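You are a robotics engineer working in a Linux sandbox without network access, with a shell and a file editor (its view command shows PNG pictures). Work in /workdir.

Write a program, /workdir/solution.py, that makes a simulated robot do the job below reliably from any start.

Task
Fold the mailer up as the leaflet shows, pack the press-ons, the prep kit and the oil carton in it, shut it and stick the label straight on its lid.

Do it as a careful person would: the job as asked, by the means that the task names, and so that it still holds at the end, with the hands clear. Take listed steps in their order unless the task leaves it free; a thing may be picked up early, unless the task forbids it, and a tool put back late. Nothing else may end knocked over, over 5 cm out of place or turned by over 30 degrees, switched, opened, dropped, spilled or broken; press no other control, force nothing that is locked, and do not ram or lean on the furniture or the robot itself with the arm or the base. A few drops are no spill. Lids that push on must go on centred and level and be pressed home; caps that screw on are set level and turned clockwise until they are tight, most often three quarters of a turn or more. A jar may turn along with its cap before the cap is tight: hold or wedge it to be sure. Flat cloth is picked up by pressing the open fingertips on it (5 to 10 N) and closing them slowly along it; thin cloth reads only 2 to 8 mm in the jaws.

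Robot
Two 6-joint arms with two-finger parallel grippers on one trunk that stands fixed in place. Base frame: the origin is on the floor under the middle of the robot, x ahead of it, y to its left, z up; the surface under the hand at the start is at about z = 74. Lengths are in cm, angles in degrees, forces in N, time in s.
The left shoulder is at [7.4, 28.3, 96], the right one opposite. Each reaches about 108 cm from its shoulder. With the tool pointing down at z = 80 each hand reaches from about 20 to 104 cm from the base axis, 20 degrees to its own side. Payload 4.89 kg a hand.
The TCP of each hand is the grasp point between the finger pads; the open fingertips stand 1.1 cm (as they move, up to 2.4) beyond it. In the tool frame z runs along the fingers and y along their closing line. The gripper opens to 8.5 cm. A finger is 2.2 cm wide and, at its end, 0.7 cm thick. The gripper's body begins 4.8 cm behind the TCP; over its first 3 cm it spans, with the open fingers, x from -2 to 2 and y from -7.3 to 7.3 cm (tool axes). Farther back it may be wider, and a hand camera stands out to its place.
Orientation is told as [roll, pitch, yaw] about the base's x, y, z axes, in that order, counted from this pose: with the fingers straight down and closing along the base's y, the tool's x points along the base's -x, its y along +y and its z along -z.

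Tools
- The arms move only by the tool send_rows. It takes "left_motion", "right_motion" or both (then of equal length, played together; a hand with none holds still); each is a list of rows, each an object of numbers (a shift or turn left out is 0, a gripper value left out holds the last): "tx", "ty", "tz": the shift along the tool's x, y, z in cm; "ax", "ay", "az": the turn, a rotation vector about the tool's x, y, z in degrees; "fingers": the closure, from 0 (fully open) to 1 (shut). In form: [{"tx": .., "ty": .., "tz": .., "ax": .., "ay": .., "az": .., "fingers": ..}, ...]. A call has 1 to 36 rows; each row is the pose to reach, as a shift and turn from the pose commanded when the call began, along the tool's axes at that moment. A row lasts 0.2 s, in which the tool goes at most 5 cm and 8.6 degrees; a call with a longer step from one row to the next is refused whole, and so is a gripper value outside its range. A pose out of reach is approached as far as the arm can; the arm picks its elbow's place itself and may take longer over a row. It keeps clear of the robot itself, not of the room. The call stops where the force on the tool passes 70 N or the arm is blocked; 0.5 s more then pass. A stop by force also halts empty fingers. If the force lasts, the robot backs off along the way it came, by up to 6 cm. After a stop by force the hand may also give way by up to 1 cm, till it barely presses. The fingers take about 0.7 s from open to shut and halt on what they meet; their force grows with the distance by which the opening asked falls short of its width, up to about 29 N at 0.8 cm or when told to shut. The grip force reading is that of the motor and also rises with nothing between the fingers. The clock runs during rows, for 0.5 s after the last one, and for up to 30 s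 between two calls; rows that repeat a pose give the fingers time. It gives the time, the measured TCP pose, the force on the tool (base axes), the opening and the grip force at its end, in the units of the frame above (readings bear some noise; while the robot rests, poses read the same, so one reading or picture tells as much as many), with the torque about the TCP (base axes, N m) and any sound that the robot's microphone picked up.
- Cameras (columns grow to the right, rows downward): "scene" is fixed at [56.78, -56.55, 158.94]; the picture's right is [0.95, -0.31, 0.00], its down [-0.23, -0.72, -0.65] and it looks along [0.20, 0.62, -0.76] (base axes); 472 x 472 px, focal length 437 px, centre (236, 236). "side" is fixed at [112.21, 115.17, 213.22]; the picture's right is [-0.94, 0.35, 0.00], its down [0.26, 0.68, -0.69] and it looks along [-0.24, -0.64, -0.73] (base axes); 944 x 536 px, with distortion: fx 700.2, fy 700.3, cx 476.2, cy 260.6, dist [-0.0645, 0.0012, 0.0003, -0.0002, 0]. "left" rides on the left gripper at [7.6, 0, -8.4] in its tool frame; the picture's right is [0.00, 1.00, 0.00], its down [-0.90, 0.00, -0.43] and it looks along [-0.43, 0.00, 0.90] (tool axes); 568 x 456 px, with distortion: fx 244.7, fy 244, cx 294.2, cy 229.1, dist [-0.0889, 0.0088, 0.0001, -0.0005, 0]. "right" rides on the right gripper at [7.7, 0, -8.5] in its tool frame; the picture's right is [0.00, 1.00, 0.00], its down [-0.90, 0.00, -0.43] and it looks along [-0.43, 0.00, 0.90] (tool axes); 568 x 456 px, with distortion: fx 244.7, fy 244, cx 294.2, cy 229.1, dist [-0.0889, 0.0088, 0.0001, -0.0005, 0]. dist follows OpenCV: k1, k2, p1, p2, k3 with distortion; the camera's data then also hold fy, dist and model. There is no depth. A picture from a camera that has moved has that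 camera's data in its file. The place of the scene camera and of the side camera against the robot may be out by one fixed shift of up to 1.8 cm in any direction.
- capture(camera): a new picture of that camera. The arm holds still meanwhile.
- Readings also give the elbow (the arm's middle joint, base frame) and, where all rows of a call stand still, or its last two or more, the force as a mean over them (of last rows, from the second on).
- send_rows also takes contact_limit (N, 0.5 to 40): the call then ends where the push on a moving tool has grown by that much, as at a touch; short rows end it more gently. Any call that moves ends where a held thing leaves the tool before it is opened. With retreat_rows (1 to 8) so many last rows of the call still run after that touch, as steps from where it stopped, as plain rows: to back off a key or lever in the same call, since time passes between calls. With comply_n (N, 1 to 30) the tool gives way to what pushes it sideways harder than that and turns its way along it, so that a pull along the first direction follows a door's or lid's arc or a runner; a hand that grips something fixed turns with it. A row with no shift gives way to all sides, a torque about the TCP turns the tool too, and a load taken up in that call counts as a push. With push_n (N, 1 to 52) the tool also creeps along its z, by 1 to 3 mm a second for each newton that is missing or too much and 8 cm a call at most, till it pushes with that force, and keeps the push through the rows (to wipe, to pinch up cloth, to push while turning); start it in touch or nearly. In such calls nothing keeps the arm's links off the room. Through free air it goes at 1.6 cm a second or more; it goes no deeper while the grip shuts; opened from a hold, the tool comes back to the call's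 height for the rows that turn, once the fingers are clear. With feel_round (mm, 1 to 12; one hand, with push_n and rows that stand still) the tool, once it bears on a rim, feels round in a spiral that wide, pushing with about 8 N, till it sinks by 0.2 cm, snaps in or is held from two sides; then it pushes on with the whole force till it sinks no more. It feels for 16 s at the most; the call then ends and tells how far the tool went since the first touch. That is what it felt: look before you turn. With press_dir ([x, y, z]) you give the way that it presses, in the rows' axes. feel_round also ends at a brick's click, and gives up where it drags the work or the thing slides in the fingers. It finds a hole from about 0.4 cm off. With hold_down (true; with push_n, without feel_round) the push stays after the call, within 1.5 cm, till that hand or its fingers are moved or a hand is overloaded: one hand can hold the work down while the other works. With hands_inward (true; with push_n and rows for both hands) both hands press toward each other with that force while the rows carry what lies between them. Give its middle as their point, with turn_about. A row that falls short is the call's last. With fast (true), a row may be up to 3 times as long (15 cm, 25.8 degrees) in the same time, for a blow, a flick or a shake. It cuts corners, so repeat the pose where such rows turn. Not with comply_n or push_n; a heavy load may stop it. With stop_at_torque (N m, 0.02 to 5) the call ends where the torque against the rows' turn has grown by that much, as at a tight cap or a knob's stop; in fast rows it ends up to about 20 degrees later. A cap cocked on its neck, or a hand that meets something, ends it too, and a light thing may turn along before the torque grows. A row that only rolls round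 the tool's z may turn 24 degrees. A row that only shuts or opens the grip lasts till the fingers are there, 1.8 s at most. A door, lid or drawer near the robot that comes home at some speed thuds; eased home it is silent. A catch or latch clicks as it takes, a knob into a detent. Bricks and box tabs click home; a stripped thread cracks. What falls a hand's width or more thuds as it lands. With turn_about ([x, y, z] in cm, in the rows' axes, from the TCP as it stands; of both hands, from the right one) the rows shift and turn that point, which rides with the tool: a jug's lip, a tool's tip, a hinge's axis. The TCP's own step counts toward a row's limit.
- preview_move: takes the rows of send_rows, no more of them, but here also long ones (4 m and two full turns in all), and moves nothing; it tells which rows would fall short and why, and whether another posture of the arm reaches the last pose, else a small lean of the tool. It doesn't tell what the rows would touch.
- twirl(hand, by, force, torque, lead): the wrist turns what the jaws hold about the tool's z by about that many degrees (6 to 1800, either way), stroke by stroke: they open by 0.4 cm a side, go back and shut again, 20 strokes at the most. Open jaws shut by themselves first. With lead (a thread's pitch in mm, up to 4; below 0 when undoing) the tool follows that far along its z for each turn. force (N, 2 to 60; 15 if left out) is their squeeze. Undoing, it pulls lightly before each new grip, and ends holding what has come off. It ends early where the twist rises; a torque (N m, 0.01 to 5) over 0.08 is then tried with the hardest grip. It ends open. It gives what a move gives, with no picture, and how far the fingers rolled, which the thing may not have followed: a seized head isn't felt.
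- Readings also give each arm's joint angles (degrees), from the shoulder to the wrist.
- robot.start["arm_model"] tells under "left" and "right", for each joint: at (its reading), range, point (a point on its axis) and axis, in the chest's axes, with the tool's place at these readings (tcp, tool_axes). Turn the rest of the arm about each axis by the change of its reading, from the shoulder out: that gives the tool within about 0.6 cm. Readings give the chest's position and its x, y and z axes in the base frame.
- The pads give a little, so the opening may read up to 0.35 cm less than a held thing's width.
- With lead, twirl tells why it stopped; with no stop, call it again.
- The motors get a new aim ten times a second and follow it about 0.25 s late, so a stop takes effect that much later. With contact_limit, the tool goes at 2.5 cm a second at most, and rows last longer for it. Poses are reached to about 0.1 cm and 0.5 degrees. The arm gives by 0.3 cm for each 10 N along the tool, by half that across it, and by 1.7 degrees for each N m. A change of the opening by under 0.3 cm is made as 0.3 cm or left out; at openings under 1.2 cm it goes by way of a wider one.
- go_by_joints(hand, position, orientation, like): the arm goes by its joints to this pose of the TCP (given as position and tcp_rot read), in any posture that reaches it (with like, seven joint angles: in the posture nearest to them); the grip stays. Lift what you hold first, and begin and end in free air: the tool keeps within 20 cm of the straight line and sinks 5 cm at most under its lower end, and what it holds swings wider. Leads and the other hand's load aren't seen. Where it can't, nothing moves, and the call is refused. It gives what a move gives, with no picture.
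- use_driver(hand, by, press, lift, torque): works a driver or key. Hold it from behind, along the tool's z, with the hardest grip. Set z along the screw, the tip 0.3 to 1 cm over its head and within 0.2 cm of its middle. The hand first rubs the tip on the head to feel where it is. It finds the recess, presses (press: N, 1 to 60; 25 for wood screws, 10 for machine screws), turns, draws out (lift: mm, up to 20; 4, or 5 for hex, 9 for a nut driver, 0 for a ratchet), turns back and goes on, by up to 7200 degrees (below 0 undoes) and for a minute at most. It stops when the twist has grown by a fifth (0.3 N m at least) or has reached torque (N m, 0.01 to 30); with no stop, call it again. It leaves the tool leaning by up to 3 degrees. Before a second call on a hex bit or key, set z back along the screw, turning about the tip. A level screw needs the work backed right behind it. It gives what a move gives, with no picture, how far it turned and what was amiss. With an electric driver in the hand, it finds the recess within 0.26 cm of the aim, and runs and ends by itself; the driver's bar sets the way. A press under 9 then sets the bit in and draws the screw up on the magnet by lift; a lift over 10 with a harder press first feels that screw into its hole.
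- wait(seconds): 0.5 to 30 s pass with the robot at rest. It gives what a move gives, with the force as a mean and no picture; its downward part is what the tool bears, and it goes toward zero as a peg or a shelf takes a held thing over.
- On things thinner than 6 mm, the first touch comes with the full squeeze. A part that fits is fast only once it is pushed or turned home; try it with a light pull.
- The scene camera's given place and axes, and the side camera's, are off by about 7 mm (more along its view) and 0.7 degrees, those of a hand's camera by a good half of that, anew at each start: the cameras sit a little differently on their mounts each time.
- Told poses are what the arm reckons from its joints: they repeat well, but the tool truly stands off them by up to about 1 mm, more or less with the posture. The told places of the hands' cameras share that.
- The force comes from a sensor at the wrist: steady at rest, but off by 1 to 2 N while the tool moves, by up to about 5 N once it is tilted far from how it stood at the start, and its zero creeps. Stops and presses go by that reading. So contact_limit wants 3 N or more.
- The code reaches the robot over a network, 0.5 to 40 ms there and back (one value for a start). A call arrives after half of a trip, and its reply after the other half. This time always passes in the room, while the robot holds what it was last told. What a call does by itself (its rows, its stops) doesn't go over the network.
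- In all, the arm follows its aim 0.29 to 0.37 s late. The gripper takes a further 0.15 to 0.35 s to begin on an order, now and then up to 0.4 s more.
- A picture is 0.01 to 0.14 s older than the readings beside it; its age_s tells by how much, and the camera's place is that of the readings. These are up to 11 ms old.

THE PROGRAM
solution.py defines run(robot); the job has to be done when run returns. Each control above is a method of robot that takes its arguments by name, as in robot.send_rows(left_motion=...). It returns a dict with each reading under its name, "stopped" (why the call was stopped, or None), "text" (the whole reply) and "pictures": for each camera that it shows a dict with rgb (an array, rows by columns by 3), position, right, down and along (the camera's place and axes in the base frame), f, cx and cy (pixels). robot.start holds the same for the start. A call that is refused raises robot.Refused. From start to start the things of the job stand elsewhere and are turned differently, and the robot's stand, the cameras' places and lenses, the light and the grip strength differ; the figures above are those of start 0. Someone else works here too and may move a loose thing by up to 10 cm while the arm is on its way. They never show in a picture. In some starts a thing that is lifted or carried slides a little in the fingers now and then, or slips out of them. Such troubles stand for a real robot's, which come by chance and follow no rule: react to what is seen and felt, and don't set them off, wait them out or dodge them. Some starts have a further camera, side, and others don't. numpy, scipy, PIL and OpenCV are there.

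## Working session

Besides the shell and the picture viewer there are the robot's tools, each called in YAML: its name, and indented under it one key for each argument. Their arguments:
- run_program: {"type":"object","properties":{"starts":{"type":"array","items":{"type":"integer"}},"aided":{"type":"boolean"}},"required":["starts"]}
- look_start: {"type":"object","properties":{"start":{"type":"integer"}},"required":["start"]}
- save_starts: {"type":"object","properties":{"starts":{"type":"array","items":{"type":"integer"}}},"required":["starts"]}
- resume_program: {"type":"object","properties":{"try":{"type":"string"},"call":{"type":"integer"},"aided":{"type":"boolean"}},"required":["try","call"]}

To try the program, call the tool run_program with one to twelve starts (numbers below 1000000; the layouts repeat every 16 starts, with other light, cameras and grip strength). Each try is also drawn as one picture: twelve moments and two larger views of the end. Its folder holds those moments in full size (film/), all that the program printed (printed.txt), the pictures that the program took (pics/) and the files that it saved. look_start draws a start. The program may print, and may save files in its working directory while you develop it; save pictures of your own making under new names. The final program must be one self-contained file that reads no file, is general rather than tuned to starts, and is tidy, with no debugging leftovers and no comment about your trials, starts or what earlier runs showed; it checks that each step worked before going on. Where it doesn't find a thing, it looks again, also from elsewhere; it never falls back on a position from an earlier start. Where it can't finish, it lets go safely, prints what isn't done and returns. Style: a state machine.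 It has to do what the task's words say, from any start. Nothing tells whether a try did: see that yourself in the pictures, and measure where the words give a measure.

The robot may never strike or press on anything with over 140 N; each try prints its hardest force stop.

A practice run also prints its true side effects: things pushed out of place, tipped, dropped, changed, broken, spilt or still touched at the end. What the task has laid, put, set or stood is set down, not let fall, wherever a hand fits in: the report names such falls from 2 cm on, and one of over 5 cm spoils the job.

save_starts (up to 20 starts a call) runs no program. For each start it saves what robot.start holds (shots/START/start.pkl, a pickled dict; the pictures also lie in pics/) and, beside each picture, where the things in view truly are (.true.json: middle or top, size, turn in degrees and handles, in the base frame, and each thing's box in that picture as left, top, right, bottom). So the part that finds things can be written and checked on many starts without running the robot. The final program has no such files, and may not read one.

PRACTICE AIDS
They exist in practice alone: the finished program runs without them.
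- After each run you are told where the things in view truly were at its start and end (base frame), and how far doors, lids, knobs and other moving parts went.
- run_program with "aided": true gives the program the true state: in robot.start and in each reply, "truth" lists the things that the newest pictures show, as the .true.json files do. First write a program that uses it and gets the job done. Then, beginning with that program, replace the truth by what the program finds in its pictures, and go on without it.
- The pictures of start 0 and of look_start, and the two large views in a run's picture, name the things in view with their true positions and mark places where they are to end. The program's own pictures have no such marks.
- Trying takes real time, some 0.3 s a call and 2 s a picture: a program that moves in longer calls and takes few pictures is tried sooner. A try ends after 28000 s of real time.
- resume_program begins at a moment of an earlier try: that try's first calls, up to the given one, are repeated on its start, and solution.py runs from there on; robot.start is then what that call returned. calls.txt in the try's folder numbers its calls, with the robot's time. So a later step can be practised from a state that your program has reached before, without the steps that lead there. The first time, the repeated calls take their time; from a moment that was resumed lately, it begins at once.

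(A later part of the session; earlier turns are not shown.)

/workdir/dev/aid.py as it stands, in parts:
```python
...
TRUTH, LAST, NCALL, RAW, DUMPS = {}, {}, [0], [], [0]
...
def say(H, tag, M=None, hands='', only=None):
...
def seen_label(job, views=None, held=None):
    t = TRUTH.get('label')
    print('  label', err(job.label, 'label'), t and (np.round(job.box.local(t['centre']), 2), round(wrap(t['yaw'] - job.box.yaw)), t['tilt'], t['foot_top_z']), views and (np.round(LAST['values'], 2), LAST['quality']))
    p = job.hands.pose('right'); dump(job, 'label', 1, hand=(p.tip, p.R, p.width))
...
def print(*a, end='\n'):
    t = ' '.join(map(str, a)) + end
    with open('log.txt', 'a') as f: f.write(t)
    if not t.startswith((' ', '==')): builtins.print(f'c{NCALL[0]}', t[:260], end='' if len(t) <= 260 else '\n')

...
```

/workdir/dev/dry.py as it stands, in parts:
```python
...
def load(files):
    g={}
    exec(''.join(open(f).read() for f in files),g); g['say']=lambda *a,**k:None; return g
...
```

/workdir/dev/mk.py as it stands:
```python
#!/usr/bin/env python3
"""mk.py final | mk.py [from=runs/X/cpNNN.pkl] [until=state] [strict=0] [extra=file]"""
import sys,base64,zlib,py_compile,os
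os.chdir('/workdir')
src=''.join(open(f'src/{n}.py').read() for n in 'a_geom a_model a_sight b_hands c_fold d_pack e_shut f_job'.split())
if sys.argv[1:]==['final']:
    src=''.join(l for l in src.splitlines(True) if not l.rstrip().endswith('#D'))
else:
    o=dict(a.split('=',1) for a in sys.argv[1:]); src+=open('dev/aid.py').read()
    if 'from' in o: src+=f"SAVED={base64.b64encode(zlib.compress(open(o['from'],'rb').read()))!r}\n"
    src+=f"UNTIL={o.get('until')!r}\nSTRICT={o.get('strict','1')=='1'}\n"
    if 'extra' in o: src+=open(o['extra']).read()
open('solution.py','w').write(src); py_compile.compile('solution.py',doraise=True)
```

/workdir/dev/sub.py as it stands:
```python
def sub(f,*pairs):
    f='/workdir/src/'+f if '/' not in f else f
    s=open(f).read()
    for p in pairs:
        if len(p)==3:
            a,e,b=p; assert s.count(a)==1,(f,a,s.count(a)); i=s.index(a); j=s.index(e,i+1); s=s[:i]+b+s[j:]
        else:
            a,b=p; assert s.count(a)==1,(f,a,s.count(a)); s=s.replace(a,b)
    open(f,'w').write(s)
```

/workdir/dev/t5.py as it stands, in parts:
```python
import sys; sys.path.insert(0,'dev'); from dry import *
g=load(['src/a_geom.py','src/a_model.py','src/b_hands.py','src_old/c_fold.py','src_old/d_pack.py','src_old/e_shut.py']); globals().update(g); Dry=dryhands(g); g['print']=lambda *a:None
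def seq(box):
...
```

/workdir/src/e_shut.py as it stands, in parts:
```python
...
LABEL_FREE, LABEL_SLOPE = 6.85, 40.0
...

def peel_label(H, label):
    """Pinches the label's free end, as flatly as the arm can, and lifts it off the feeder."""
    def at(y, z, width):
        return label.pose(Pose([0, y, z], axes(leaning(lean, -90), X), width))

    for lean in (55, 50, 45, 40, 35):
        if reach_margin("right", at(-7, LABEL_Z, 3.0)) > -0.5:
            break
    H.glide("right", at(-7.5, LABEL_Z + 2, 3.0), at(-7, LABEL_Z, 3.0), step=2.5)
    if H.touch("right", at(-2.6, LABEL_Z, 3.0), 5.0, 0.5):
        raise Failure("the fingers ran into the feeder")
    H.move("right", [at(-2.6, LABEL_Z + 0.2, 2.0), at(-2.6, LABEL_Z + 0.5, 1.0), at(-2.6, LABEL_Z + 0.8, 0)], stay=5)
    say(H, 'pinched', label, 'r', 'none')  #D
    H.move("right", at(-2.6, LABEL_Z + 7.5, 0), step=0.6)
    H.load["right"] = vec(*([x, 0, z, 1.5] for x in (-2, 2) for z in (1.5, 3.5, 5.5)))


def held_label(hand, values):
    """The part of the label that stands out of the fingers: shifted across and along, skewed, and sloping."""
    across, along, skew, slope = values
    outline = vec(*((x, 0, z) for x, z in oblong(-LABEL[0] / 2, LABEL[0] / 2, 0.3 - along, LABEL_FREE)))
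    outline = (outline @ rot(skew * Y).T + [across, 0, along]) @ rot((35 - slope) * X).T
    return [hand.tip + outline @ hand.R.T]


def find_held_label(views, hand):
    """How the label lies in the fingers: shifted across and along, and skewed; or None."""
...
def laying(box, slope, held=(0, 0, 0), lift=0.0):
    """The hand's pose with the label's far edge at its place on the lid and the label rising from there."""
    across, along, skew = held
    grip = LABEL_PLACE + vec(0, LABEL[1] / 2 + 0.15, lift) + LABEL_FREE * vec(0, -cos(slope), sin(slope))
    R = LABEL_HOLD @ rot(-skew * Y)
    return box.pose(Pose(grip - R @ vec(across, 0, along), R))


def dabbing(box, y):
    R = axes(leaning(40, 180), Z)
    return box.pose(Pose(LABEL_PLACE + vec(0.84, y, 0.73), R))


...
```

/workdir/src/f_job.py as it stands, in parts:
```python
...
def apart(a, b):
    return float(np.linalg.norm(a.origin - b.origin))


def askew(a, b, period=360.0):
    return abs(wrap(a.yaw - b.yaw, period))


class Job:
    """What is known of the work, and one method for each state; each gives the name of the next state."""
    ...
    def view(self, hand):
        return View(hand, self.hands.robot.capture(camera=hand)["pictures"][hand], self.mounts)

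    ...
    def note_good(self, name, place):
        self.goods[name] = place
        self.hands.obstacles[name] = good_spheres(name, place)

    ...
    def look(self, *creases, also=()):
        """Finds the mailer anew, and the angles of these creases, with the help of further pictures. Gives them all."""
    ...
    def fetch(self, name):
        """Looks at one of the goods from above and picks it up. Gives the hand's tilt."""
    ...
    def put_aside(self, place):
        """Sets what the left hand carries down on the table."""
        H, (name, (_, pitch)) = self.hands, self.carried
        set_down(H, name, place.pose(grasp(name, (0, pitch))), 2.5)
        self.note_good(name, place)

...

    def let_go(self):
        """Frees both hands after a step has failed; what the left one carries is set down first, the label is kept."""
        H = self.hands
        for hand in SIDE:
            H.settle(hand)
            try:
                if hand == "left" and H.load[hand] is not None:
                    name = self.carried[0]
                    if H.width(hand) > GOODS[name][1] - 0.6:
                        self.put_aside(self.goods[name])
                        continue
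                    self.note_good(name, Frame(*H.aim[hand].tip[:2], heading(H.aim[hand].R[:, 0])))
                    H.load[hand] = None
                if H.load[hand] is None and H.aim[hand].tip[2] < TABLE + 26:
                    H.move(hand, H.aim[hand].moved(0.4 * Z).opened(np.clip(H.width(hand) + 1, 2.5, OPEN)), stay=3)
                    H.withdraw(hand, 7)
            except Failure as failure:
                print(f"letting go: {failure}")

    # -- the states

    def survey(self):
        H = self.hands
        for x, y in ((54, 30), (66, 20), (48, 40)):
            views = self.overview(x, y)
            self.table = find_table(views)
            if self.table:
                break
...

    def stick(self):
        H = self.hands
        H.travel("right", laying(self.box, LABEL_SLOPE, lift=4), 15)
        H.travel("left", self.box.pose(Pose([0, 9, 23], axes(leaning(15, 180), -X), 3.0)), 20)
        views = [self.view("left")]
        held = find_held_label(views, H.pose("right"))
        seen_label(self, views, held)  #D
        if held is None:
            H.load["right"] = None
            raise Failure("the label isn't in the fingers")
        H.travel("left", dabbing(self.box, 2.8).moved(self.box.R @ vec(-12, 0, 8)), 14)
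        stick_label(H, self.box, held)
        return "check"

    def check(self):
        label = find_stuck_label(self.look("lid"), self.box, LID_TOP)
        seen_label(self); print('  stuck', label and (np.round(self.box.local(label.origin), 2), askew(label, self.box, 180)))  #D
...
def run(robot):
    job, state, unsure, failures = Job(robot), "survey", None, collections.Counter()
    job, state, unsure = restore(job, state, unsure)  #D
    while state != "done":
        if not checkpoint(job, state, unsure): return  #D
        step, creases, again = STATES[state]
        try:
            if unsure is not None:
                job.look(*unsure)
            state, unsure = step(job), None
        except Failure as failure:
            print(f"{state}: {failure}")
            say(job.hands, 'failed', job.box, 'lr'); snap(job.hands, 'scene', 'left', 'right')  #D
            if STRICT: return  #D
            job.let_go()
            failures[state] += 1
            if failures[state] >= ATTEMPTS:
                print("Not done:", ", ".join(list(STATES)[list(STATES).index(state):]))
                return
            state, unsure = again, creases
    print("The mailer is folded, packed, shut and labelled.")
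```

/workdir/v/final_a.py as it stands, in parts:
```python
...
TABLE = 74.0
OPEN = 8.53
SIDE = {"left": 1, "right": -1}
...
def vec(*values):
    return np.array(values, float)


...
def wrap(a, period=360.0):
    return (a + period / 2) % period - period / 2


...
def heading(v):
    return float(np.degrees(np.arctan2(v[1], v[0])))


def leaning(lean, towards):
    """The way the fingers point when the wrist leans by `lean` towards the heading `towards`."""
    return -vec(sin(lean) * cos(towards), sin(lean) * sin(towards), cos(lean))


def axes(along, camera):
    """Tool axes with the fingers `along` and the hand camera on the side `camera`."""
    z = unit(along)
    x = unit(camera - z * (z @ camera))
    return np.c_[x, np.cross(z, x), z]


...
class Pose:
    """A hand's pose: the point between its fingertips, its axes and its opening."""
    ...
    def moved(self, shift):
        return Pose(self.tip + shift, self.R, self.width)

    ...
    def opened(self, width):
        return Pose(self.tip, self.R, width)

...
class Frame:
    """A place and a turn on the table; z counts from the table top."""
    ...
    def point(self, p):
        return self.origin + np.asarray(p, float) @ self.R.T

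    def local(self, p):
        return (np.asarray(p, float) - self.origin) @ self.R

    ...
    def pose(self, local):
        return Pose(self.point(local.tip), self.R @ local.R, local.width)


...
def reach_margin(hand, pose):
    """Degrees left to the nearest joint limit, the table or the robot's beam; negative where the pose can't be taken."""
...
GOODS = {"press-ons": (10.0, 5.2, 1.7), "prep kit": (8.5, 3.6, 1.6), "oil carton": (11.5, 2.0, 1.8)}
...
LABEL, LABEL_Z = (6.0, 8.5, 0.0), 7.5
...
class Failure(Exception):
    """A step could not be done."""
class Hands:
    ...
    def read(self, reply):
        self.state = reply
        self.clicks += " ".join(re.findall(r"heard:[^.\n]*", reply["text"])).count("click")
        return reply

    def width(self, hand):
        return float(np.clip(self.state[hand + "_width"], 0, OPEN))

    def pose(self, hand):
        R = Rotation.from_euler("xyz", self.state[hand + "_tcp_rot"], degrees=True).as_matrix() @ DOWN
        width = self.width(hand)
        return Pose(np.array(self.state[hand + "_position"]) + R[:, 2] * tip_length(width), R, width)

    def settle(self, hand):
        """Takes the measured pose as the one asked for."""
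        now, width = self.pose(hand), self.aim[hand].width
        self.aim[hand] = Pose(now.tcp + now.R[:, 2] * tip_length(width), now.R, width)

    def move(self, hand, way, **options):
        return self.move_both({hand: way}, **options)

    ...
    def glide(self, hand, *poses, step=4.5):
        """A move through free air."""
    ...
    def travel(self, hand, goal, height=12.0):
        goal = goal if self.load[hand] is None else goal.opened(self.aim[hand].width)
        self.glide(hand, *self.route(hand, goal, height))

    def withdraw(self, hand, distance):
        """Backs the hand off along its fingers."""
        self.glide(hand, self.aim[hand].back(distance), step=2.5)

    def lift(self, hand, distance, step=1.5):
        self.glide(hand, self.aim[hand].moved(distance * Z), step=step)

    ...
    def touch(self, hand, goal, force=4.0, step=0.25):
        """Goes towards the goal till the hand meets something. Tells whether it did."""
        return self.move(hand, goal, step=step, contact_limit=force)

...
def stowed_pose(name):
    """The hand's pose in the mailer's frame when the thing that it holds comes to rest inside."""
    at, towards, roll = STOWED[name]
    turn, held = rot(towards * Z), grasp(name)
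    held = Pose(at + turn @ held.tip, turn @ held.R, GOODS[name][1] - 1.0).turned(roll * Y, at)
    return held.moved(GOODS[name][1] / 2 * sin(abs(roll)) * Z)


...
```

```bash
cd /workdir && python - <<'EOF'
exec(open('dev/sub.py').read())
sub('e_shut.py',
('def peel_label(H, label):','def held_label(','''def at_feeder(label, y, height, width):
    """Fingers at the label's free end, as flat as the arm can hold them."""
    for lean in (55, 50, 45, 40, 35):
        R = axes(leaning(lean, -90), X)
        if reach_margin("right", label.pose(Pose([0, -7, LABEL_Z], R, 3.0))) > -0.5:
            break
    return label.pose(Pose([0, y, LABEL_Z + height], R, width))


def peel_label(H, label):
    """Pinches the label's free end and lifts it off the feeder."""
    H.glide("right", at_feeder(label, -7.5, 2, 3.0), at_feeder(label, -7, 0, 3.0), step=2.5)
    if H.touch("right", at_feeder(label, -2.6, 0, 3.0), 5.0, 0.5):
        raise Failure("the fingers ran into the feeder")
    H.move("right", [at_feeder(label, -2.6, height, width) for height, width in ((0.2, 2), (0.5, 1), (0.8, 0))], stay=5)
    say(H, 'pinched', label, 'r', 'none')  #D
    H.move("right", at_feeder(label, -2.6, 7.5, 0), step=0.6)
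    H.load["right"] = vec(*([x, 0, z, 1.5] for x in (-2, 2) for z in (1.5, 3.5, 5.5)))


def return_label(H, label):
    """Lays the label back on the feeder."""
    H.travel("right", at_feeder(label, -2.6, 7.5, 0), 15)
    H.load["right"] = None
    way = [(-2.6, 0.8, 0), (-2.6, 0.2, 2), (-2.6, 0, 3), (-7.5, 0, 3)]
    H.move("right", [at_feeder(label, *values) for values in way], step=0.3)
    H.withdraw("right", 6)


'''))
sub('f_job.py',
('    def stick(self):','        H.travel("left", dabbing(','''    def stick(self):
        H = self.hands
        for again, eye in enumerate([(0, 9, 23), (-2, 11, 22)]):
            if again:
                self.look()
            H.travel("right", laying(self.box, LABEL_SLOPE, lift=4), 15)
            H.travel("left", self.box.pose(Pose(eye, axes(leaning(15, 180), -X), 3.0)), 20)
            views = [self.view("left")]
            found, held = find_mailer(views, self.box, self.folds, [], 0.45), find_held_label(views, H.pose("right"))
            seen_label(self, views, held)  #D
            if held is not None and found and apart(found[0], self.box) < 0.8 and askew(found[0], self.box) < 2.5:
                break
        if held is None:
            H.load["right"] = None
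            raise Failure("the label isn't in the fingers")
'''),
('    def let_go(self):','    # -- the states','''    def let_go(self, for_good=False):
        """Frees both hands after a failed step, setting down what they carry; the label is kept for another attempt."""
        H = self.hands
        for hand in SIDE:
            H.settle(hand)
            try:
                if hand == "left" and H.load[hand] is not None:
                    name = self.carried[0]
                    if H.width(hand) > GOODS[name][1] - 0.6:
                        self.put_aside(self.goods[name])
                        continue
                    self.note_good(name, Frame(*H.aim[hand].tip[:2], heading(H.aim[hand].R[:, 0])))
                    H.load[hand] = None
                if H.load[hand] is None and H.aim[hand].tip[2] < TABLE + 26:
                    H.move(hand, H.aim[hand].moved(0.4 * Z).opened(np.clip(H.width(hand) + 1, 2.5, OPEN)), stay=3)
                    H.withdraw(hand, 7)
                elif H.load[hand] is not None and for_good:
                    return_label(H, self.label)
            except Failure as failure:
                print(f"letting go: {failure}")

'''),
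('''        except Failure as failure:
            print(f"{state}: {failure}")
''','''        except (Failure, ValueError, cv2.error) as failure:
            print(f"{state}: {failure}")
            if not isinstance(failure, Failure): import traceback; print(traceback.format_exc())  #D
'''),
('''            job.let_go()
            failures[state] += 1
''','''            failures[state] += 1
            job.let_go(for_good=failures[state] >= ATTEMPTS)
'''))
EOF
cat > v/x.py <<'EOF'
_fm = find_mailer
N=[0]
def find_mailer(views, box, folds, creases, least=0.55):
    if least == 0.45 and len(views)==1 and not N[0]:
        N[0]=1; return None
    return _fm(views, box, folds, creases, least)
def stick_label(H, box, held): raise Failure('test')
ATTEMPTS=1
EOF
python dev/mk.py from=runs/049_start48/cp333.pkl strict=0 extra=v/x.py
```

```text
(no output)
```

resume_program:
  try: "049_start48"
  call: 333
  aided: true

```text
start 48: the program ran to its end; ended at 829 s after 20 calls; force stops 0; side effects: none; picture: runs/053_start48/film.png
truly, at the start (base frame, cm): mailer middle [74.9, 5.5, 74.1], turned -108.0 degrees; press-ons middle [65.2, 43.6, 74.8], turned 152.0 degrees; mailer inside top [75.2, 5.3, 74.3], turned -108.0 degrees; prep kit middle [92.0, 29.4, 74.8], turned 131.0 degrees; oil carton middle [70.0, 31.4, 74.9], turned 37.0 degrees; label middle [89.5, -34.0, 81.5], turned -123.0 degrees; mailer right front ear middle [62.7, -2.8, 74.1], turned to -0.0 degrees (shut 90.0, open 0.0); mailer right inner wall middle [68.8, -13.3, 74.1], turned to 0.0 degrees (shut 90.0, open 0.0); mailer right wall top middle [69.9, -10.0, 74.1], turned to 0.0 degrees (shut 90.0, open 0.0); mailer right outer wall middle [71.0, -6.5, 74.1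], turned to -0.0 degrees (shut 90.0, open 0.0); mailer front wall middle [66.2, 8.2, 74.1], turned to 0.0 degrees (shut 90.0, open 0.0); mailer right back ear middle [79.9, -8.4, 74.1], turned to 0.0 degrees (shut 90.0, open 0.0); mailer back wall middle [83.6, 2.6, 74.1], turned to -0.0 degrees (shut 90.0, open 0.0); mailer left front ear middle [69.8, 19.3, 74.1], turned to -0.0 degrees (shut 90.0, open 0.0); mailer right lid wing middle [88.9, -10.2, 74.1], turned to 0.0 degrees (shut 90.0, open 0.0); mailer left inner wall middle [80.9, 24.2, 74.1], turned to 0.0 degrees (shut 90.0, open 0.0)
truly, at the end (base frame, cm): mailer middle [66.8, 0.6, 74.1], turned -92.0 degrees; press-ons middle [67.5, 3.5, 75.1], turned 178.0 degrees; prep kit middle [67.0, -3.1, 75.1], turned -2.0 degrees; oil carton middle [64.7, 0.4, 76.9], turned -92.0 degrees; label middle [89.7, -34.1, 81.5], turned -122.0 degrees; mailer left wall top middle [67.1, 9.6, 80.7], turned to 88.7 degrees (shut 90.0, open 0.0); label feeder middle [91.8, -35.5, 77.7], turned -123.0 degrees; mailer left lid wing middle [67.1, 8.7, 78.0], turned to 91.4 degrees (shut 90.0, open 0.0); mailer left outer wall middle [67.1, 9.9, 77.4], turned to 89.6 degrees (shut 90.0, open 0.0); mailer left back ear middle [70.3, 9.5, 77.2], turned to 89.5 degrees (shut 90.0, open 0.0); mailer left inner wall middle [67.1, 9.2, 77.5], turned to 90.7 degrees (shut 90.0, open 0.0); mailer left front ear middle [63.8, 9.7, 77.3], turned to 89.5 degrees (shut 90.0, open 0.0); mailer right wall top middle [66.5, -8.5, 80.6], turned to 93.3 degrees (shut 90.0, open 0.0); mailer lid middle [66.8, 0.5, 80.4], turned to 91.3 degrees (shut 90.0, open 0.0); mailer right outer wall middle [66.5, -8.8, 77.4], turned to 89.6 degrees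 (shut 90.0, open 0.0); mailer right inner wall middle [66.5, -8.1, 77.4], turned to 86.1 degrees (shut 90.0, open 0.0)
truly, parts that move: mailer right front ear turns from 90 (shut) to 0 (open) degrees: -0 at the start, -0 to 91.3 on the way, 89.5 at the end; mailer right inner wall turns from 90 (shut) to 0 (open) degrees: 0 at the start, 0 to 109.5 on the way, 86.1 at the end; mailer right wall top turns from 90 (shut) to 0 (open) degrees: 0 at the start, -0.9 to 99 on the way, 93.3 at the end; mailer right outer wall turns from 90 (shut) to 0 (open) degrees: -0 at the start, -0 to 90.4 on the way, 89.6 at the end; mailer front wall turns from 90 (shut) to 0 (open) degrees: 0 at the start, 0 to 89.9 on the way, 89.3 at the end; mailer right back ear turns from 90 (shut) to 0 (open) degrees: 0 at the start, 0 to 90 on the way, 89.5 at the end; mailer back wall turns from 90 (shut) to 0 (open) degrees: -0 at the start, -0 to 91 on the way, 91 at the end; mailer left front ear turns from 90 (shut) to 0 (open) degrees: -0 at the start, -0 to 91 on the way, 89.5 at the end
c344 stick label: test
c353 Not done: stick label, check
```

```bash
cd /workdir && cut -c1-220 runs/053_start48/log.txt
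```

```text
== stick label c333 t=782
  label (21.45,-31.78,-31.3) (array([ 2.5 ,  1.33, 13.2 ]), 1, 40, [84.5, 89.9]) (array([ 0.26,  0.18, -1.34, 39.33]), 0.7692307692307693)
 look c340 [ 66.7   0.5 -91.7] err(-0.10,-0.09,0.3) q0.76
  label (21.65,-31.88,-31.3) (array([ 2.58,  1.18, 13.1 ]), 1, 42, [84.3, 89.9]) (array([ 0.19,  0.26, -1.24, 39.6 ]), 0.7115384615384616)
stick label: test
 [failed] c344 L[-8.7,2.8,15.5] F[1,1,-1] w0.00 R[2.5,-0.9,15.1] F[3,-4,-1] w0.04 off[-0.1,0.1]-0 rwt=93
   CLOSE c350 right return_label<let_go {'feeder': -0.5}
Not done: stick label, check
```

```bash
cd /workdir && cat > v/drop.py <<'EOF'
_stow = Job.stow
def stow(self, name):
    H = self.hands
    if name not in DROPS: return _stow(self, name)
    x = DROPS.pop(name)
    self.fetch(name)
    stowed = self.box.pose(stowed_pose(name))
    beside = self.box.point(vec(-22, 0, 0)) + vec(0, 0, H.aim["left"].tip[2] - TABLE + 1)
    H.travel("left", Pose(beside, stowed.R), 2.5)
    H.travel("left", stowed.moved(8.5 * Z + self.box.R[:, 0] * (x - self.box.local(stowed.tip)[0])), 8)
    load, H.load['left'] = H.load['left'], None
    w = H.aim['left'].width
    H.move('left', H.aim['left'].opened(w + 2), stay=8)
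    H.lift('left', 6)
    H.move('left', H.aim['left'].opened(w), stay=4)
    H.load['left'] = load
    self.view('right'); t = TRUTH.get(name)
    print('dropped', name, np.round(self.box.local(t['centre']), 1), round(wrap(t['yaw'] - self.box.yaw)), t['tilt'], t['foot_top_z'], t['fresh'])
    raise Failure('test drop')
Job.stow = stow
EOF
(cat v/drop.py; echo "DROPS={'press-ons':-8.0}") > v/x.py
python dev/mk.py from=runs/049_start48/cp215.pkl until=take\ label strict=0 extra=v/x.py
```

```text
(no output)
```

resume_program:
  try: "049_start48"
  call: 215
  aided: true

```text
start 48: the program ran to its end; ended at 730 s after 165 calls; force stops 0; side effects: order nails was dropped, not set down; press-ons was let fall 5 cm into its place; picture: runs/054_start48/film.png
truly, at the start (base frame, cm): mailer middle [74.9, 5.5, 74.1], turned -108.0 degrees; press-ons middle [65.2, 43.6, 74.8], turned 152.0 degrees; mailer inside top [75.2, 5.3, 74.3], turned -108.0 degrees; prep kit middle [92.0, 29.4, 74.8], turned 131.0 degrees; oil carton middle [70.0, 31.4, 74.9], turned 37.0 degrees; label middle [89.5, -34.0, 81.5], turned -123.0 degrees; mailer right front ear middle [62.7, -2.8, 74.1], turned to -0.0 degrees (shut 90.0, open 0.0); mailer right inner wall middle [68.8, -13.3, 74.1], turned to 0.0 degrees (shut 90.0, open 0.0); mailer right wall top middle [69.9, -10.0, 74.1], turned to 0.0 degrees (shut 90.0, open 0.0); mailer right outer wall middle [71.0, -6.5, 74.1], turned to -0.0 degrees (shut 90.0, open 0.0); mailer front wall middle [66.2, 8.2, 74.1], turned to 0.0 degrees (shut 90.0, open 0.0); mailer right back ear middle [79.9, -8.4, 74.1], turned to 0.0 degrees (shut 90.0, open 0.0); mailer back wall middle [83.6, 2.6, 74.1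], turned to -0.0 degrees (shut 90.0, open 0.0); mailer left front ear middle [69.8, 19.3, 74.1], turned to -0.0 degrees (shut 90.0, open 0.0); mailer right lid wing middle [88.9, -10.2, 74.1], turned to 0.0 degrees (shut 90.0, open 0.0); mailer left inner wall middle [80.9, 24.2, 74.1], turned to 0.0 degrees (shut 90.0, open 0.0)
truly, at the end (base frame, cm): mailer middle [66.9, 0.4, 74.1], turned -91.0 degrees; press-ons middle [67.3, 7.1, 76.9], turned 175.0 degrees; mailer inside top [67.3, 0.4, 74.3], turned -91.0 degrees; prep kit middle [90.6, 38.5, 74.8], turned 131.0 degrees; oil carton middle [74.4, 38.4, 74.9], turned 36.0 degrees; label middle [89.5, -34.0, 81.5], turned -123.0 degrees; label feeder middle [91.8, -35.5, 77.7], turned -123.0 degrees
truly, parts that move: mailer right front ear turns from 90 (shut) to 0 (open) degrees: -0 at the start, -0 to 91.3 on the way, 89.5 at the end; mailer right inner wall turns from 90 (shut) to 0 (open) degrees: 0 at the start, 0 to 109.5 on the way, 86.1 at the end; mailer right wall top turns from 90 (shut) to 0 (open) degrees: 0 at the start, -0.9 to 99 on the way, 93.3 at the end; mailer right outer wall turns from 90 (shut) to 0 (open) degrees: -0 at the start, -0 to 90.4 on the way, 89.6 at the end; mailer front wall turns from 90 (shut) to 0 (open) degrees: 0 at the start, 0 to 89.9 on the way, 89.7 at the end; mailer right back ear turns from 90 (shut) to 0 (open) degrees: 0 at the start, 0 to 90 on the way, 89.5 at the end; mailer back wall turns from 90 (shut) to 0 (open) degrees: -0 at the start, -0 to 89.3 on the way, 89.3 at the end; mailer left front ear turns from 90 (shut) to 0 (open) degrees: -0 at the start, -0 to 91 on the way, 89.5 at the end
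c227 dropped press-ons [-6.7  0.4  2.9] -94 90 [74.3, 79.5] True
c227 pack: test drop
c242 NOT SEEN press-ons
c266 pack: the press-ons can't be found
c279 NOT SEEN press-ons
c303 pack: the press-ons can't be found
c316 NOT SEEN press-ons
c340 pack: the press-ons can't be found
c353 NOT SEEN press-ons
c377 pack: the press-ons can't be found
c380 Not done: pack, wings, shut, take label, stick label, check
```

```bash
cd /workdir && grep -v CLOSE runs/049_start61/log.txt | sed -n '/== pack/,/== wings/p' | cut -c1-170; sed -n '236,252p' runs/049_start61/calls.txt | tr '\n' ';'; echo; grep -v CLOSE runs/049_start56/log.txt | sed -n '/== pack/,/== wings/p' | cut -c1-170;  sed -n '274,283p' runs/049_start56/calls.txt | tr '\n' ';'; echo; grep -v CLOSE runs/048_start48/log.txt | sed -n '/== pack/,/== wings/p' | cut -c1-170 | head -12; sed -n '234,243p' runs/048_start48/calls.txt | tr '\n' ';'
```

```text
== pack c237 t=589
  press-ons c239 [  65.   55. -168.] (0.13,-0.07,-0.3)
  press-ons held [-2.8  0.4 10.4] 90 10
pack: stopped in row 1 (left hand): the held thing left the tool; the commanded pose is now the measured one
 [failed] c249 L[-2.8,0.5,2.4] F[1,-1,0] w4.21 R[16.1,5.5,28.0] F[-1,0,1] w3.04 off[0.1,0.0]0 riw=85 rwt=94
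== pack c254 t=611
 look c258 [ 66.    8.5 -95. ] err(-0.02,0.03,-0.0) q0.84 lid=-1/0
 look c262 [ 66.    8.5 -95. ] err(-0.02,0.04,-0.0) q0.82 lid=-1/0
  score 0.60  press-ons lies [-3.4  0.4  1.1] 89 0 [74.3, 76.0]
  prep kit c264 [ 78.  47. 100.] (-0.13,-0.02,-0.5)
  prep kit held [3.6 0.4 9.9] 90 8
 [down -0.17] c274 L[66.1,4.9,75.1] F[0,-1,1] w3.59 
 look c280 [ 66.    8.6 -95.1] err(0.02,0.10,-0.1) q0.82 lid=-1/0
  score 0.77  prep kit lies [3.8 0.3 1.1] 90 0 [74.3, 75.9]
  oil carton c282 [ 95.  49. -62.] (-0.04,0.08,-0.2)
  oil carton held [ 0.2 -2.2 11.4] -180 1
 [down -0.05] c292 L[64.1,8.5,76.3] F[0,0,0] w1.95 
 look c298 [ 66.    8.6 -95. ] err(0.03,0.09,-0.0) q0.77 lid=-1/0
  score 0.45  oil carton lies [ 0.2 -1.9  2.9] -180 1 [75.9, 77.9]
== wings c298 t=684
236 588.6 s capture;237 588.7 s capture;238 591.6 s send_rows;239 591.7 s capture;240 594.4 s send_rows;241 596.0 s send_rows;242 597.9 s send_rows;243 598.9 s send_rows;244 601.1 s send_rows;245 603.2 s send_rows;246 603.2 s capture;247 604.5 s send_rows;248 607.7 s send_rows;249 608.1 s send_rows;250 608.1 s capture;251 608.1 s capture;252 608.2 s capture;
== pack c255 t=630
  press-ons c257 [ 70.  53. 150.] (0.02,-0.07,0.5)
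  press-ons held [-2.7  0.4 10.3] 90 10
 [down -0.34] c267 L[59.7,16.5,75.2] F[1,1,1] w5.21 
 look c274 [ 59.4  13.7 -91.7] err(-0.18,0.02,0.3) q0.81 lid=-1/0
  score 0.71  press-ons lies [-2.7  0.9  1.1] 90 0 [74.3, 76.0]
  prep kit c276 [  84.   53. -103.] (0.01,-0.06,-0.2)
pack: stopped in row 8 (left hand): the held thing left the tool; the commanded pose is now the measured one
 [failed] c281 L[-28.8,9.0,3.8] F[0,0,-1] w2.64 R[16.4,4.2,28.0] F[0,0,3] w3.01 off[0.0,0.2]-0 rwt=95
== pack c286 t=678
 look c290 [ 59.4  13.7 -91.7] err(-0.17,0.02,0.3) q0.81 lid=-1/0
MOVED prep kit [  69.   42. -150.] [  75.   46. -131.]
  prep kit c294 [  76.   47. -131.] (-0.02,-0.04,-0.4)
  prep kit held [ 3.7  0.6 10. ] 90 8
 [down -0.20] c304 L[59.8,10.1,75.1] F[0,0,0] w3.60 
 look c310 [ 59.4  13.7 -91.6] err(-0.19,0.01,0.4) q0.86 lid=-1/0
  score 0.71  prep kit lies [3.7 0.6 1.1] 90 0 [74.3, 75.9]
  oil carton c312 [ 50.  53. 138.] (0.02,-0.11,-0.5)
  oil carton held [ 0.1 -2.  11.4] 1 0
 [down -0.07] c322 L[57.4,13.5,76.3] F[0,1,0] w1.95 
 look c328 [ 59.4  13.7 -91.6] err(-0.17,0.01,0.4) q0.87 lid=-1/0
  score 0.53  oil carton lies [ 0.1 -1.9  2.9] 1 1 [75.9, 77.9]
== wings c328 t=746
274 661.4 s capture;275 665.4 s send_rows;276 665.5 s capture;277 667.7 s send_rows;278 669.4 s send_rows;279 671.4 s send_rows;280 672.5 s send_rows;281 674.9 s send_rows;282 674.9 s capture;283 675.0 s capture;
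== pack c215 t=522
  press-ons c217 [ 64.  46. 152.] (0.07,-0.11,-0.1)
  press-ons held [-2.8  0.2 10.2] -90 10
 [down -0.17] c227 L[67.2,3.0,75.4] F[0,1,2] w5.21 
 look c234 [ 66.7   0.2 -91.9] err(-0.16,-0.03,0.1) q0.86 lid=-1/0
  score 0.56  press-ons lies [-3.   0.9  1.1] -90 0 [74.3, 76.0]
  prep kit c236 [ 90.  38. -48.] (-0.12,-0.08,0.5)
pack: stopped in row 17 (left hand): the held thing left the tool; the commanded pose is now the measured one
 [failed] c241 L[-24.1,2.8,4.1] F[-1,0,0] w2.55 R[16.3,4.5,28.0] F[1,-2,-1] w3.04 off[-0.0,0.2]-0 
== pack c246 t=574
 look c250 [ 66.8   0.2 -92. ] err(-0.14,0.00,0.0) q0.86 lid=-1/0
 look c254 [ 66.8   0.2 -91.9] err(-0.14,-0.00,0.1) q0.87 lid=-1/0
234 554.8 s capture;235 559.9 s send_rows;236 559.9 s capture;237 562.1 s send_rows;238 563.8 s send_rows;239 565.7 s send_rows;240 566.8 s send_rows;241 571.0 s send_rows;242 571.0 s capture;243 571.0 s capture;
```

```bash
cd /workdir && cat > v/x.py <<'EOF'
_sh = seen_held
FIRST=[1]
def seen_held(job, name):
    _sh(job, name)
    if FIRST[0]:
        FIRST[0]=0
        H=job.hands; a=H.aim['left']
        H.move('left', [a.moved(0.3*Z*(i%2)) for i in range(35)], step=0.3)
EOF
python dev/mk.py from=runs/049_start61/cp237.pkl until=wings strict=0 extra=v/x.py
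```

```text
(no output)
```

resume_program:
  try: "049_start61"
  call: 237
  aided: true

```text
start 61: the program ran to its end; ended at 689 s after 61 calls; force stops 0; side effects: none; picture: runs/055_start61/film.png
truly, at the start (base frame, cm): mailer middle [72.3, 17.9, 74.1], turned 147.0 degrees; press-ons middle [64.6, 54.6, 74.8], turned 12.0 degrees; mailer inside top [72.1, 17.6, 74.3], turned 147.0 degrees; prep kit middle [79.4, 43.6, 74.8], turned -81.0 degrees; oil carton middle [96.0, 39.3, 74.9], turned -62.0 degrees; label middle [83.9, -24.7, 81.5], turned -64.0 degrees; mailer tuck flap middle [57.7, -4.5, 74.1], turned to -0.0 degrees (shut 90.0, open 0.0); mailer right inner wall middle [55.7, 28.6, 74.1], turned to -0.0 degrees (shut 90.0, open 0.0); mailer lid middle [62.4, 2.7, 74.1], turned to -0.0 degrees (shut 90.0, open 0.0); mailer right lid wing middle [53.5, 8.4, 74.1], turned to 0.0 degrees (shut 90.0, open 0.0); mailer right wall top middle [58.7, 26.7, 74.1], turned to -0.0 degrees (shut 90.0, open 0.0); mailer left lid wing middle [71.3, -3.1, 74.1], turned to 0.0 degrees (shut 90.0, open 0.0); mailer right outer wall middle [61.7, 24.8, 74.1], turned to -0.0 degrees (shut 90.0, open 0.0); mailer right front ear middle [67.4, 31.8, 74.1], turned to -0.0 degrees (shut 90.0, open 0.0); mailer back wall middle [67.3, 10.2, 74.1], turned to -0.0 degrees (shut 90.0, open 0.0); mailer right back ear middle [57.6, 16.7, 74.1], turned to 0.0 degrees (shut 90.0, open 0.0)
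truly, at the end (base frame, cm): mailer middle [66.0, 8.5, 74.1], turned -95.0 degrees; press-ons middle [66.6, 12.2, 75.1], turned -5.0 degrees; mailer inside top [66.4, 8.5, 74.3], turned -95.0 degrees; prep kit middle [66.2, 4.9, 75.1], turned -5.0 degrees; oil carton middle [64.1, 8.6, 76.9], turned 85.0 degrees; label middle [83.9, -24.7, 81.5], turned -64.0 degrees; mailer right lid wing middle [71.0, -2.6, 86.4], turned to 0.9 degrees (shut 90.0, open 0.0); mailer left lid wing middle [73.0, 18.6, 86.5], turned to -0.8 degrees (shut 90.0, open 0.0); mailer tuck flap middle [72.1, 8.0, 95.0], turned to 0.1 degrees (shut 90.0, open 0.0); mailer lid middle [72.0, 8.0, 86.4], turned to 0.1 degrees (shut 90.0, open 0.0); mailer left wall top middle [66.8, 17.5, 80.7], turned to 89.7 degrees (shut 90.0, open 0.0); mailer right wall top middle [65.2, -0.5, 80.6], turned to 94.3 degrees (shut 90.0, open 0.0); mailer right back ear middle [68.5, -0.7, 77.3], turned to 89.5 degrees (shut 90.0, open 0.0); mailer left outer wall middle [66.8, 17.8, 77.4], turned to 89.6 degrees (shut 90.0, open 0.0); mailer left back ear middle [70.1, 17.2, 77.3], turned to 89.5 degrees (shut 90.0, open 0.0); mailer right outer wall middle [65.2, -0.8, 77.4], turned to 89.6 degrees (shut 90.0, open 0.0)
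truly, parts that move: mailer tuck flap turns from 90 (shut) to 0 (open) degrees: -0 at the start, -0 to 0.2 on the way, 0.1 at the end; mailer right inner wall turns from 90 (shut) to 0 (open) degrees: -0 at the start, -0 to 108.1 on the way, 85.1 at the end; mailer lid turns from 90 (shut) to 0 (open) degrees: -0 at the start, -0 to 9.4 on the way, 0.1 at the end; mailer right lid wing turns from 90 (shut) to 0 (open) degrees: 0 at the start, 0 to 1.2 on the way, 0.9 at the end; mailer right wall top turns from 90 (shut) to 0 (open) degrees: -0 at the start, -0.9 to 99.2 on the way, 94.3 at the end; mailer left lid wing turns from 90 (shut) to 0 (open) degrees: 0 at the start, -1 to 0.9 on the way, -0.8 at the end; mailer right outer wall turns from 90 (shut) to 0 (open) degrees: -0 at the start, -0.1 to 90.4 on the way, 89.6 at the end; mailer right front ear turns from 90 (shut) to 0 (open) degrees: -0 at the start, -0 to 158.1 on the way, 89.5 at the end
c249 pack: stopped in row 4 (left hand): the held thing left the tool; the commanded pose is now the measured one
```

```bash
cd /workdir && grep -v CLOSE runs/055_start61/log.txt | cut -c1-170 | head -20
```

```text
== pack c237 t=589
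  press-ons c239 [  65.   55. -168.] (0.14,-0.06,-0.2)
  press-ons held [-2.8  0.3 10.4] 90 10
pack: stopped in row 4 (left hand): the held thing left the tool; the commanded pose is now the measured one
 [failed] c249 L[-2.9,0.5,7.1] F[0,-1,0] w4.17 R[16.1,5.5,28.0] F[0,1,0] w3.04 off[0.1,0.0]0 rwt=94
== pack c254 t=616
 look c258 [ 66.    8.6 -95.1] err(-0.02,0.05,-0.1) q0.84 lid=-1/0
 look c262 [ 66.    8.5 -95.1] err(-0.03,0.03,-0.1) q0.84 lid=-1/0
  score 0.56  press-ons lies [-3.7  0.3  1.1] 90 0 [74.3, 76.0]
  prep kit c264 [ 78.  47. 100.] (-0.15,-0.02,-0.4)
  prep kit held [ 3.6  0.5 10.1] 90 8
 [down -0.20] c274 L[66.2,4.9,75.1] F[0,0,1] w3.59 
 look c280 [ 66.    8.6 -94.9] err(0.05,0.08,0.1) q0.72 lid=-1/0
  score 0.76  prep kit lies [3.7 0.5 1.1] 90 0 [74.3, 75.9]
  oil carton c282 [ 95.  49. -62.] (-0.01,0.09,-0.2)
  oil carton held [ 0.2 -2.1 11.3] 180 0
 [down 0.09] c292 L[64.1,8.5,76.5] F[0,0,1] w1.95 
 look c298 [ 66.    8.5 -95.1] err(0.02,0.04,-0.1) q0.82 lid=-1/0
  score 0.47  oil carton lies [ 0.1 -1.9  2.9] -180 1 [75.9, 77.9]
== wings c298 t=689
```

```bash
cd /workdir
python dev/mk.py strict=0
```

```text
(no output)
```

run_program:
  starts: [112,113,114,115,116,117,118,119,120,121,122,123]
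  aided: true

```text
start 112: the program ran to its end; ended at 841 s after 378 calls; force stops 0; side effects: none; picture: runs/056_start112/film.png
truly, at the start (base frame, cm): mailer middle [74.9, 5.5, 74.1], turned -108.0 degrees; press-ons middle [65.2, 43.6, 74.8], turned 152.0 degrees; mailer inside top [75.2, 5.3, 74.3], turned -108.0 degrees; prep kit middle [91.9, 29.4, 74.8], turned 131.0 degrees; oil carton middle [70.0, 31.4, 74.9], turned 37.0 degrees; label middle [89.5, -34.0, 81.5], turned -123.0 degrees; mailer left inner wall middle [80.9, 24.2, 74.1], turned to 0.0 degrees (shut 90.0, open 0.0); mailer left front ear middle [69.8, 19.3, 74.1], turned to -0.0 degrees (shut 90.0, open 0.0); mailer left wall top middle [79.8, 20.9, 74.1], turned to 0.0 degrees (shut 90.0, open 0.0); mailer left outer wall middle [78.7, 17.5, 74.1], turned to -0.0 degrees (shut 90.0, open 0.0); mailer right inner wall middle [68.8, -13.3, 74.1], turned to 0.0 degrees (shut 90.0, open 0.0); mailer right front ear middle [62.7, -2.8, 74.1], turned to -0.0 degrees (shut 90.0, open 0.0); mailer right wall top middle [69.9, -9.9, 74.1], turned to 0.0 degrees (shut 90.0, open 0.0); mailer right outer wall middle [71.0, -6.5, 74.1], turned to -0.0 degrees (shut 90.0, open 0.0); mailer front wall middle [66.2, 8.3, 74.1], turned to 0.0 degrees (shut 90.0, open 0.0); mailer left back ear middle [87.0, 13.8, 74.1], turned to 0.0 degrees (shut 90.0, open 0.0)
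truly, at the end (base frame, cm): mailer middle [66.5, -1.0, 74.1], turned -94.0 degrees; press-ons middle [67.5, 2.1, 75.1], turned 176.0 degrees; mailer inside top [66.9, -1.0, 74.3], turned -94.0 degrees; prep kit middle [66.7, -4.5, 75.1], turned -4.0 degrees; oil carton middle [64.5, -0.7, 76.9], turned -94.0 degrees; label middle [66.4, -3.2, 80.6], turned -93.0 degrees; mailer right wall top middle [65.9, -10.0, 80.6], turned to 93.6 degrees (shut 90.0, open 0.0); mailer left wall top middle [67.2, 8.0, 80.7], turned to 89.9 degrees (shut 90.0, open 0.0); mailer right lid wing middle [66.1, -9.1, 78.0], turned to 91.7 degrees (shut 90.0, open 0.0); mailer right back ear middle [69.1, -10.2, 77.2], turned to 89.5 degrees (shut 90.0, open 0.0); mailer left lid wing middle [67.2, 7.1, 78.0], turned to 91.6 degrees (shut 90.0, open 0.0); mailer right outer wall middle [65.9, -10.3, 77.4], turned to 89.6 degrees (shut 90.0, open 0.0); mailer left outer wall middle [67.2, 8.3, 77.4], turned to 89.6 degrees (shut 90.0, open 0.0); mailer right inner wall middle [65.9, -9.6, 77.4], turned to 85.7 degrees (shut 90.0, open 0.0); mailer left back ear middle [70.4, 7.8, 77.2], turned to 89.5 degrees (shut 90.0, open 0.0); mailer left inner wall middle [67.1, 7.6, 77.5], turned to 89.5 degrees (shut 90.0, open 0.0)
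truly, parts that move: mailer left inner wall turns from 90 (shut) to 0 (open) degrees: 0 at the start, 0 to 117.4 on the way, 89.5 at the end; mailer left front ear turns from 90 (shut) to 0 (open) degrees: -0 at the start, -0 to 153.5 on the way, 89.5 at the end; mailer left wall top turns from 90 (shut) to 0 (open) degrees: 0 at the start, -0.1 to 90.8 on the way, 89.9 at the end; mailer left outer wall turns from 90 (shut) to 0 (open) degrees: -0 at the start, -2 to 90.3 on the way, 89.6 at the end; mailer right inner wall turns from 90 (shut) to 0 (open) degrees: 0 at the start, 0 to 108.1 on the way, 85.7 at the end; mailer right front ear turns from 90 (shut) to 0 (open) degrees: -0 at the start, -0 to 157.4 on the way, 89.5 at the end; mailer right wall top turns from 90 (shut) to 0 (open) degrees: 0 at the start, -1 to 99.3 on the way, 93.6 at the end; mailer right outer wall turns from 90 (shut) to 0 (open) degrees: -0 at the start, -0.1 to 90.4 on the way, 89.6 at the end
c378 The mailer is folded, packed, shut and labelled.

start 113: the program ran to its end; ended at 969 s after 426 calls; force stops 0; side effects: none; picture: runs/056_start113/film.png
truly, at the start (base frame, cm): mailer middle [59.0, 3.8, 74.1], turned -58.0 degrees; press-ons middle [60.1, 37.1, 74.8], turned -135.0 degrees; mailer inside top [59.3, 4.0, 74.3], turned -58.0 degrees; prep kit middle [90.2, 28.8, 74.8], turned -142.0 degrees; oil carton middle [76.6, 32.3, 74.9], turned -179.0 degrees; label middle [73.8, -37.4, 81.5], turned -97.0 degrees; mailer right front ear middle [57.5, -10.8, 74.1], turned to -0.0 degrees (shut 90.0, open 0.0); mailer front wall middle [51.2, -1.0, 74.1], turned to 0.0 degrees (shut 90.0, open 0.0); mailer right outer wall middle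 [65.7, -6.8, 74.1], turned to -0.0 degrees (shut 90.0, open 0.0); mailer right wall top middle [67.6, -9.9, 74.1], turned to 0.0 degrees (shut 90.0, open 0.0); mailer right inner wall middle [69.5, -12.9, 74.1], turned to 0.0 degrees (shut 90.0, open 0.0); mailer left lid wing middle [68.7, 22.5, 74.1], turned to 0.0 degrees (shut 90.0, open 0.0); mailer right back ear middle [72.8, -1.2, 74.1], turned to 0.0 degrees (shut 90.0, open 0.0); mailer left back ear middle [60.4, 18.5, 74.1], turned to 0.0 degrees (shut 90.0, open 0.0); mailer left front ear middle [45.1, 8.9, 74.1], turned to -0.0 degrees (shut 90.0, open 0.0); mailer back wall middle [66.7, 8.7, 74.1], turned to -0.0 degrees (shut 90.0, open 0.0)
truly, at the end (base frame, cm): mailer middle [65.1, 2.0, 74.1], turned -95.0 degrees; press-ons middle [66.0, 4.9, 75.1], turned 175.0 degrees; mailer inside top [65.5, 2.0, 74.3], turned -95.0 degrees; prep kit middle [65.0, -1.5, 75.1], turned -5.0 degrees; oil carton middle [63.1, 2.3, 76.9], turned 85.0 degrees; label middle [64.9, -0.2, 80.6], turned -96.0 degrees; mailer left wall top middle [65.9, 11.0, 80.6], turned to 90.9 degrees (shut 90.0, open 0.0); mailer right wall top middle [64.2, -7.0, 80.6], turned to 94.1 degrees (shut 90.0, open 0.0); mailer left lid wing middle [66.0, 10.2, 78.0], turned to 89.7 degrees (shut 90.0, open 0.0); mailer left outer wall middle [66.0, 11.3, 77.4], turned to 89.6 degrees (shut 90.0, open 0.0); mailer right lid wing middle [64.4, -6.1, 78.0], turned to 91.4 degrees (shut 90.0, open 0.0); mailer right back ear middle [67.5, -7.3, 77.2], turned to 89.5 degrees (shut 90.0, open 0.0); mailer right outer wall middle [64.2, -7.3, 77.4], turned to 89.6 degrees (shut 90.0, open 0.0); mailer left back ear middle [69.2, 10.7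, 77.2], turned to 89.5 degrees (shut 90.0, open 0.0); mailer left inner wall middle [65.9, 10.6, 77.4], turned to 88.5 degrees (shut 90.0, open 0.0); mailer right inner wall middle [64.3, -6.6, 77.4], turned to 85.3 degrees (shut 90.0, open 0.0)
truly, parts that move: mailer right front ear turns from 90 (shut) to 0 (open) degrees: -0 at the start, -0 to 154.3 on the way, 89.5 at the end; mailer front wall turns from 90 (shut) to 0 (open) degrees: 0 at the start, 0 to 126.2 on the way, 89.5 at the end; mailer right outer wall turns from 90 (shut) to 0 (open) degrees: -0 at the start, -0.1 to 90.4 on the way, 89.6 at the end; mailer right wall top turns from 90 (shut) to 0 (open) degrees: 0 at the start, -0.9 to 99.4 on the way, 94.1 at the end; mailer right inner wall turns from 90 (shut) to 0 (open) degrees: 0 at the start, 0 to 108.3 on the way, 85.3 at the end; mailer left lid wing turns from 90 (shut) to 0 (open) degrees: 0 at the start, 0 to 153.5 on the way, 89.7 at the end; mailer right back ear turns from 90 (shut) to 0 (open) degrees: 0 at the start, -46.3 to 152.8 on the way, 89.5 at the end; mailer left back ear turns from 90 (shut) to 0 (open) degrees: 0 at the start, -42 to 149.3 on the way, 89.5 at the end
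c48 make room: the fingers came down on something beside the prep kit
c54 make room: left hand out of reach, approached as far as the arm can: row 2 (row 2: joint 3 at its end (1 is at the shoulder); short by 2.5 cm and 0.0 degrees)
c59 letting go: left hand out of reach, approached as far as the arm can: row 2 (row 2: joint 3 at its end (1 is at the shoulder); short by 1.8 cm and 0.0 degrees)
c65 MOVED prep kit [90. 29. 38.] [87. 33. 51.]
c426 The mailer is folded, packed, shut and labelled.

start 114: the program ran to its end; ended at 857 s after 379 calls; force stops 0; side effects: none; picture: runs/056_start114/film.png
truly, at the start (base frame, cm): mailer middle [72.5, -9.6, 74.1], turned -91.0 degrees; press-ons middle [65.5, 23.9, 74.8], turned -68.0 degrees; mailer inside top [72.9, -9.6, 74.3], turned -91.0 degrees; prep kit middle [78.8, 26.5, 74.8], turned 63.0 degrees; oil carton middle [76.7, 38.6, 74.9], turned 151.0 degrees; label middle [83.6, -36.1, 81.5], turned -106.0 degrees; mailer right front ear middle [63.3, -21.1, 74.1], turned to -0.0 degrees (shut 90.0, open 0.0); mailer right outer wall middle [72.3, -22.2, 74.1], turned to -0.0 degrees (shut 90.0, open 0.0); mailer right wall top middle [72.2, -25.8, 74.1], turned to 0.0 degrees (shut 90.0, open 0.0); mailer right inner wall middle [72.1, -29.3, 74.1], turned to 0.0 degrees (shut 90.0, open 0.0); mailer front wall middle [63.4, -9.5, 74.1], turned to 0.0 degrees (shut 90.0, open 0.0); mailer right back ear middle [81.3, -21.4, 74.1], turned to 0.0 degrees (shut 90.0, open 0.0); mailer back wall middle [81.7, -9.8, 74.1], turned to -0.0 degrees (shut 90.0, open 0.0); mailer left inner wall middle [72.9, 10.1, 74.1], turned to 0.0 degrees (shut 90.0, open 0.0); label feeder middle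 [86.2, -36.9, 77.7], turned -106.0 degrees; mailer left front ear middle [63.7, 2.2, 74.1], turned to -0.0 degrees (shut 90.0, open 0.0)
truly, at the end (base frame, cm): mailer middle [67.1, -1.0, 74.1], turned -94.0 degrees; press-ons middle [68.0, 1.8, 75.1], turned -4.0 degrees; mailer inside top [67.5, -1.0, 74.3], turned -94.0 degrees; prep kit middle [67.2, -4.6, 75.1], turned -4.0 degrees; oil carton middle [65.0, -0.9, 76.9], turned 86.0 degrees; label middle [67.1, -3.4, 80.6], turned -94.0 degrees; mailer left wall top middle [67.8, 8.0, 80.6], turned to 90.8 degrees (shut 90.0, open 0.0); mailer right wall top middle [66.5, -10.0, 80.6], turned to 93.8 degrees (shut 90.0, open 0.0); mailer left lid wing middle [67.8, 7.1, 78.0], turned to 90.1 degrees (shut 90.0, open 0.0); mailer left outer wall middle [67.8, 8.3, 77.4], turned to 89.6 degrees (shut 90.0, open 0.0); mailer right lid wing middle [66.6, -9.1, 78.0], turned to 91.6 degrees (shut 90.0, open 0.0); mailer left back ear middle [71.0, 7.7, 77.2], turned to 89.5 degrees (shut 90.0, open 0.0); mailer left inner wall middle [67.7, 7.6, 77.4], turned to 88.5 degrees (shut 90.0, open 0.0); mailer right outer wall middle [66.4, -10.3, 77.4], turned to 89.6 degrees (shut 90.0, open 0.0); mailer right inner wall middle [66.5, -9.6, 77.4], turned to 85.5 degrees (shut 90.0, open 0.0); mailer left front ear middle [64.5, 8.2, 77.3], turned to 89.5 degrees (shut 90.0, open 0.0)
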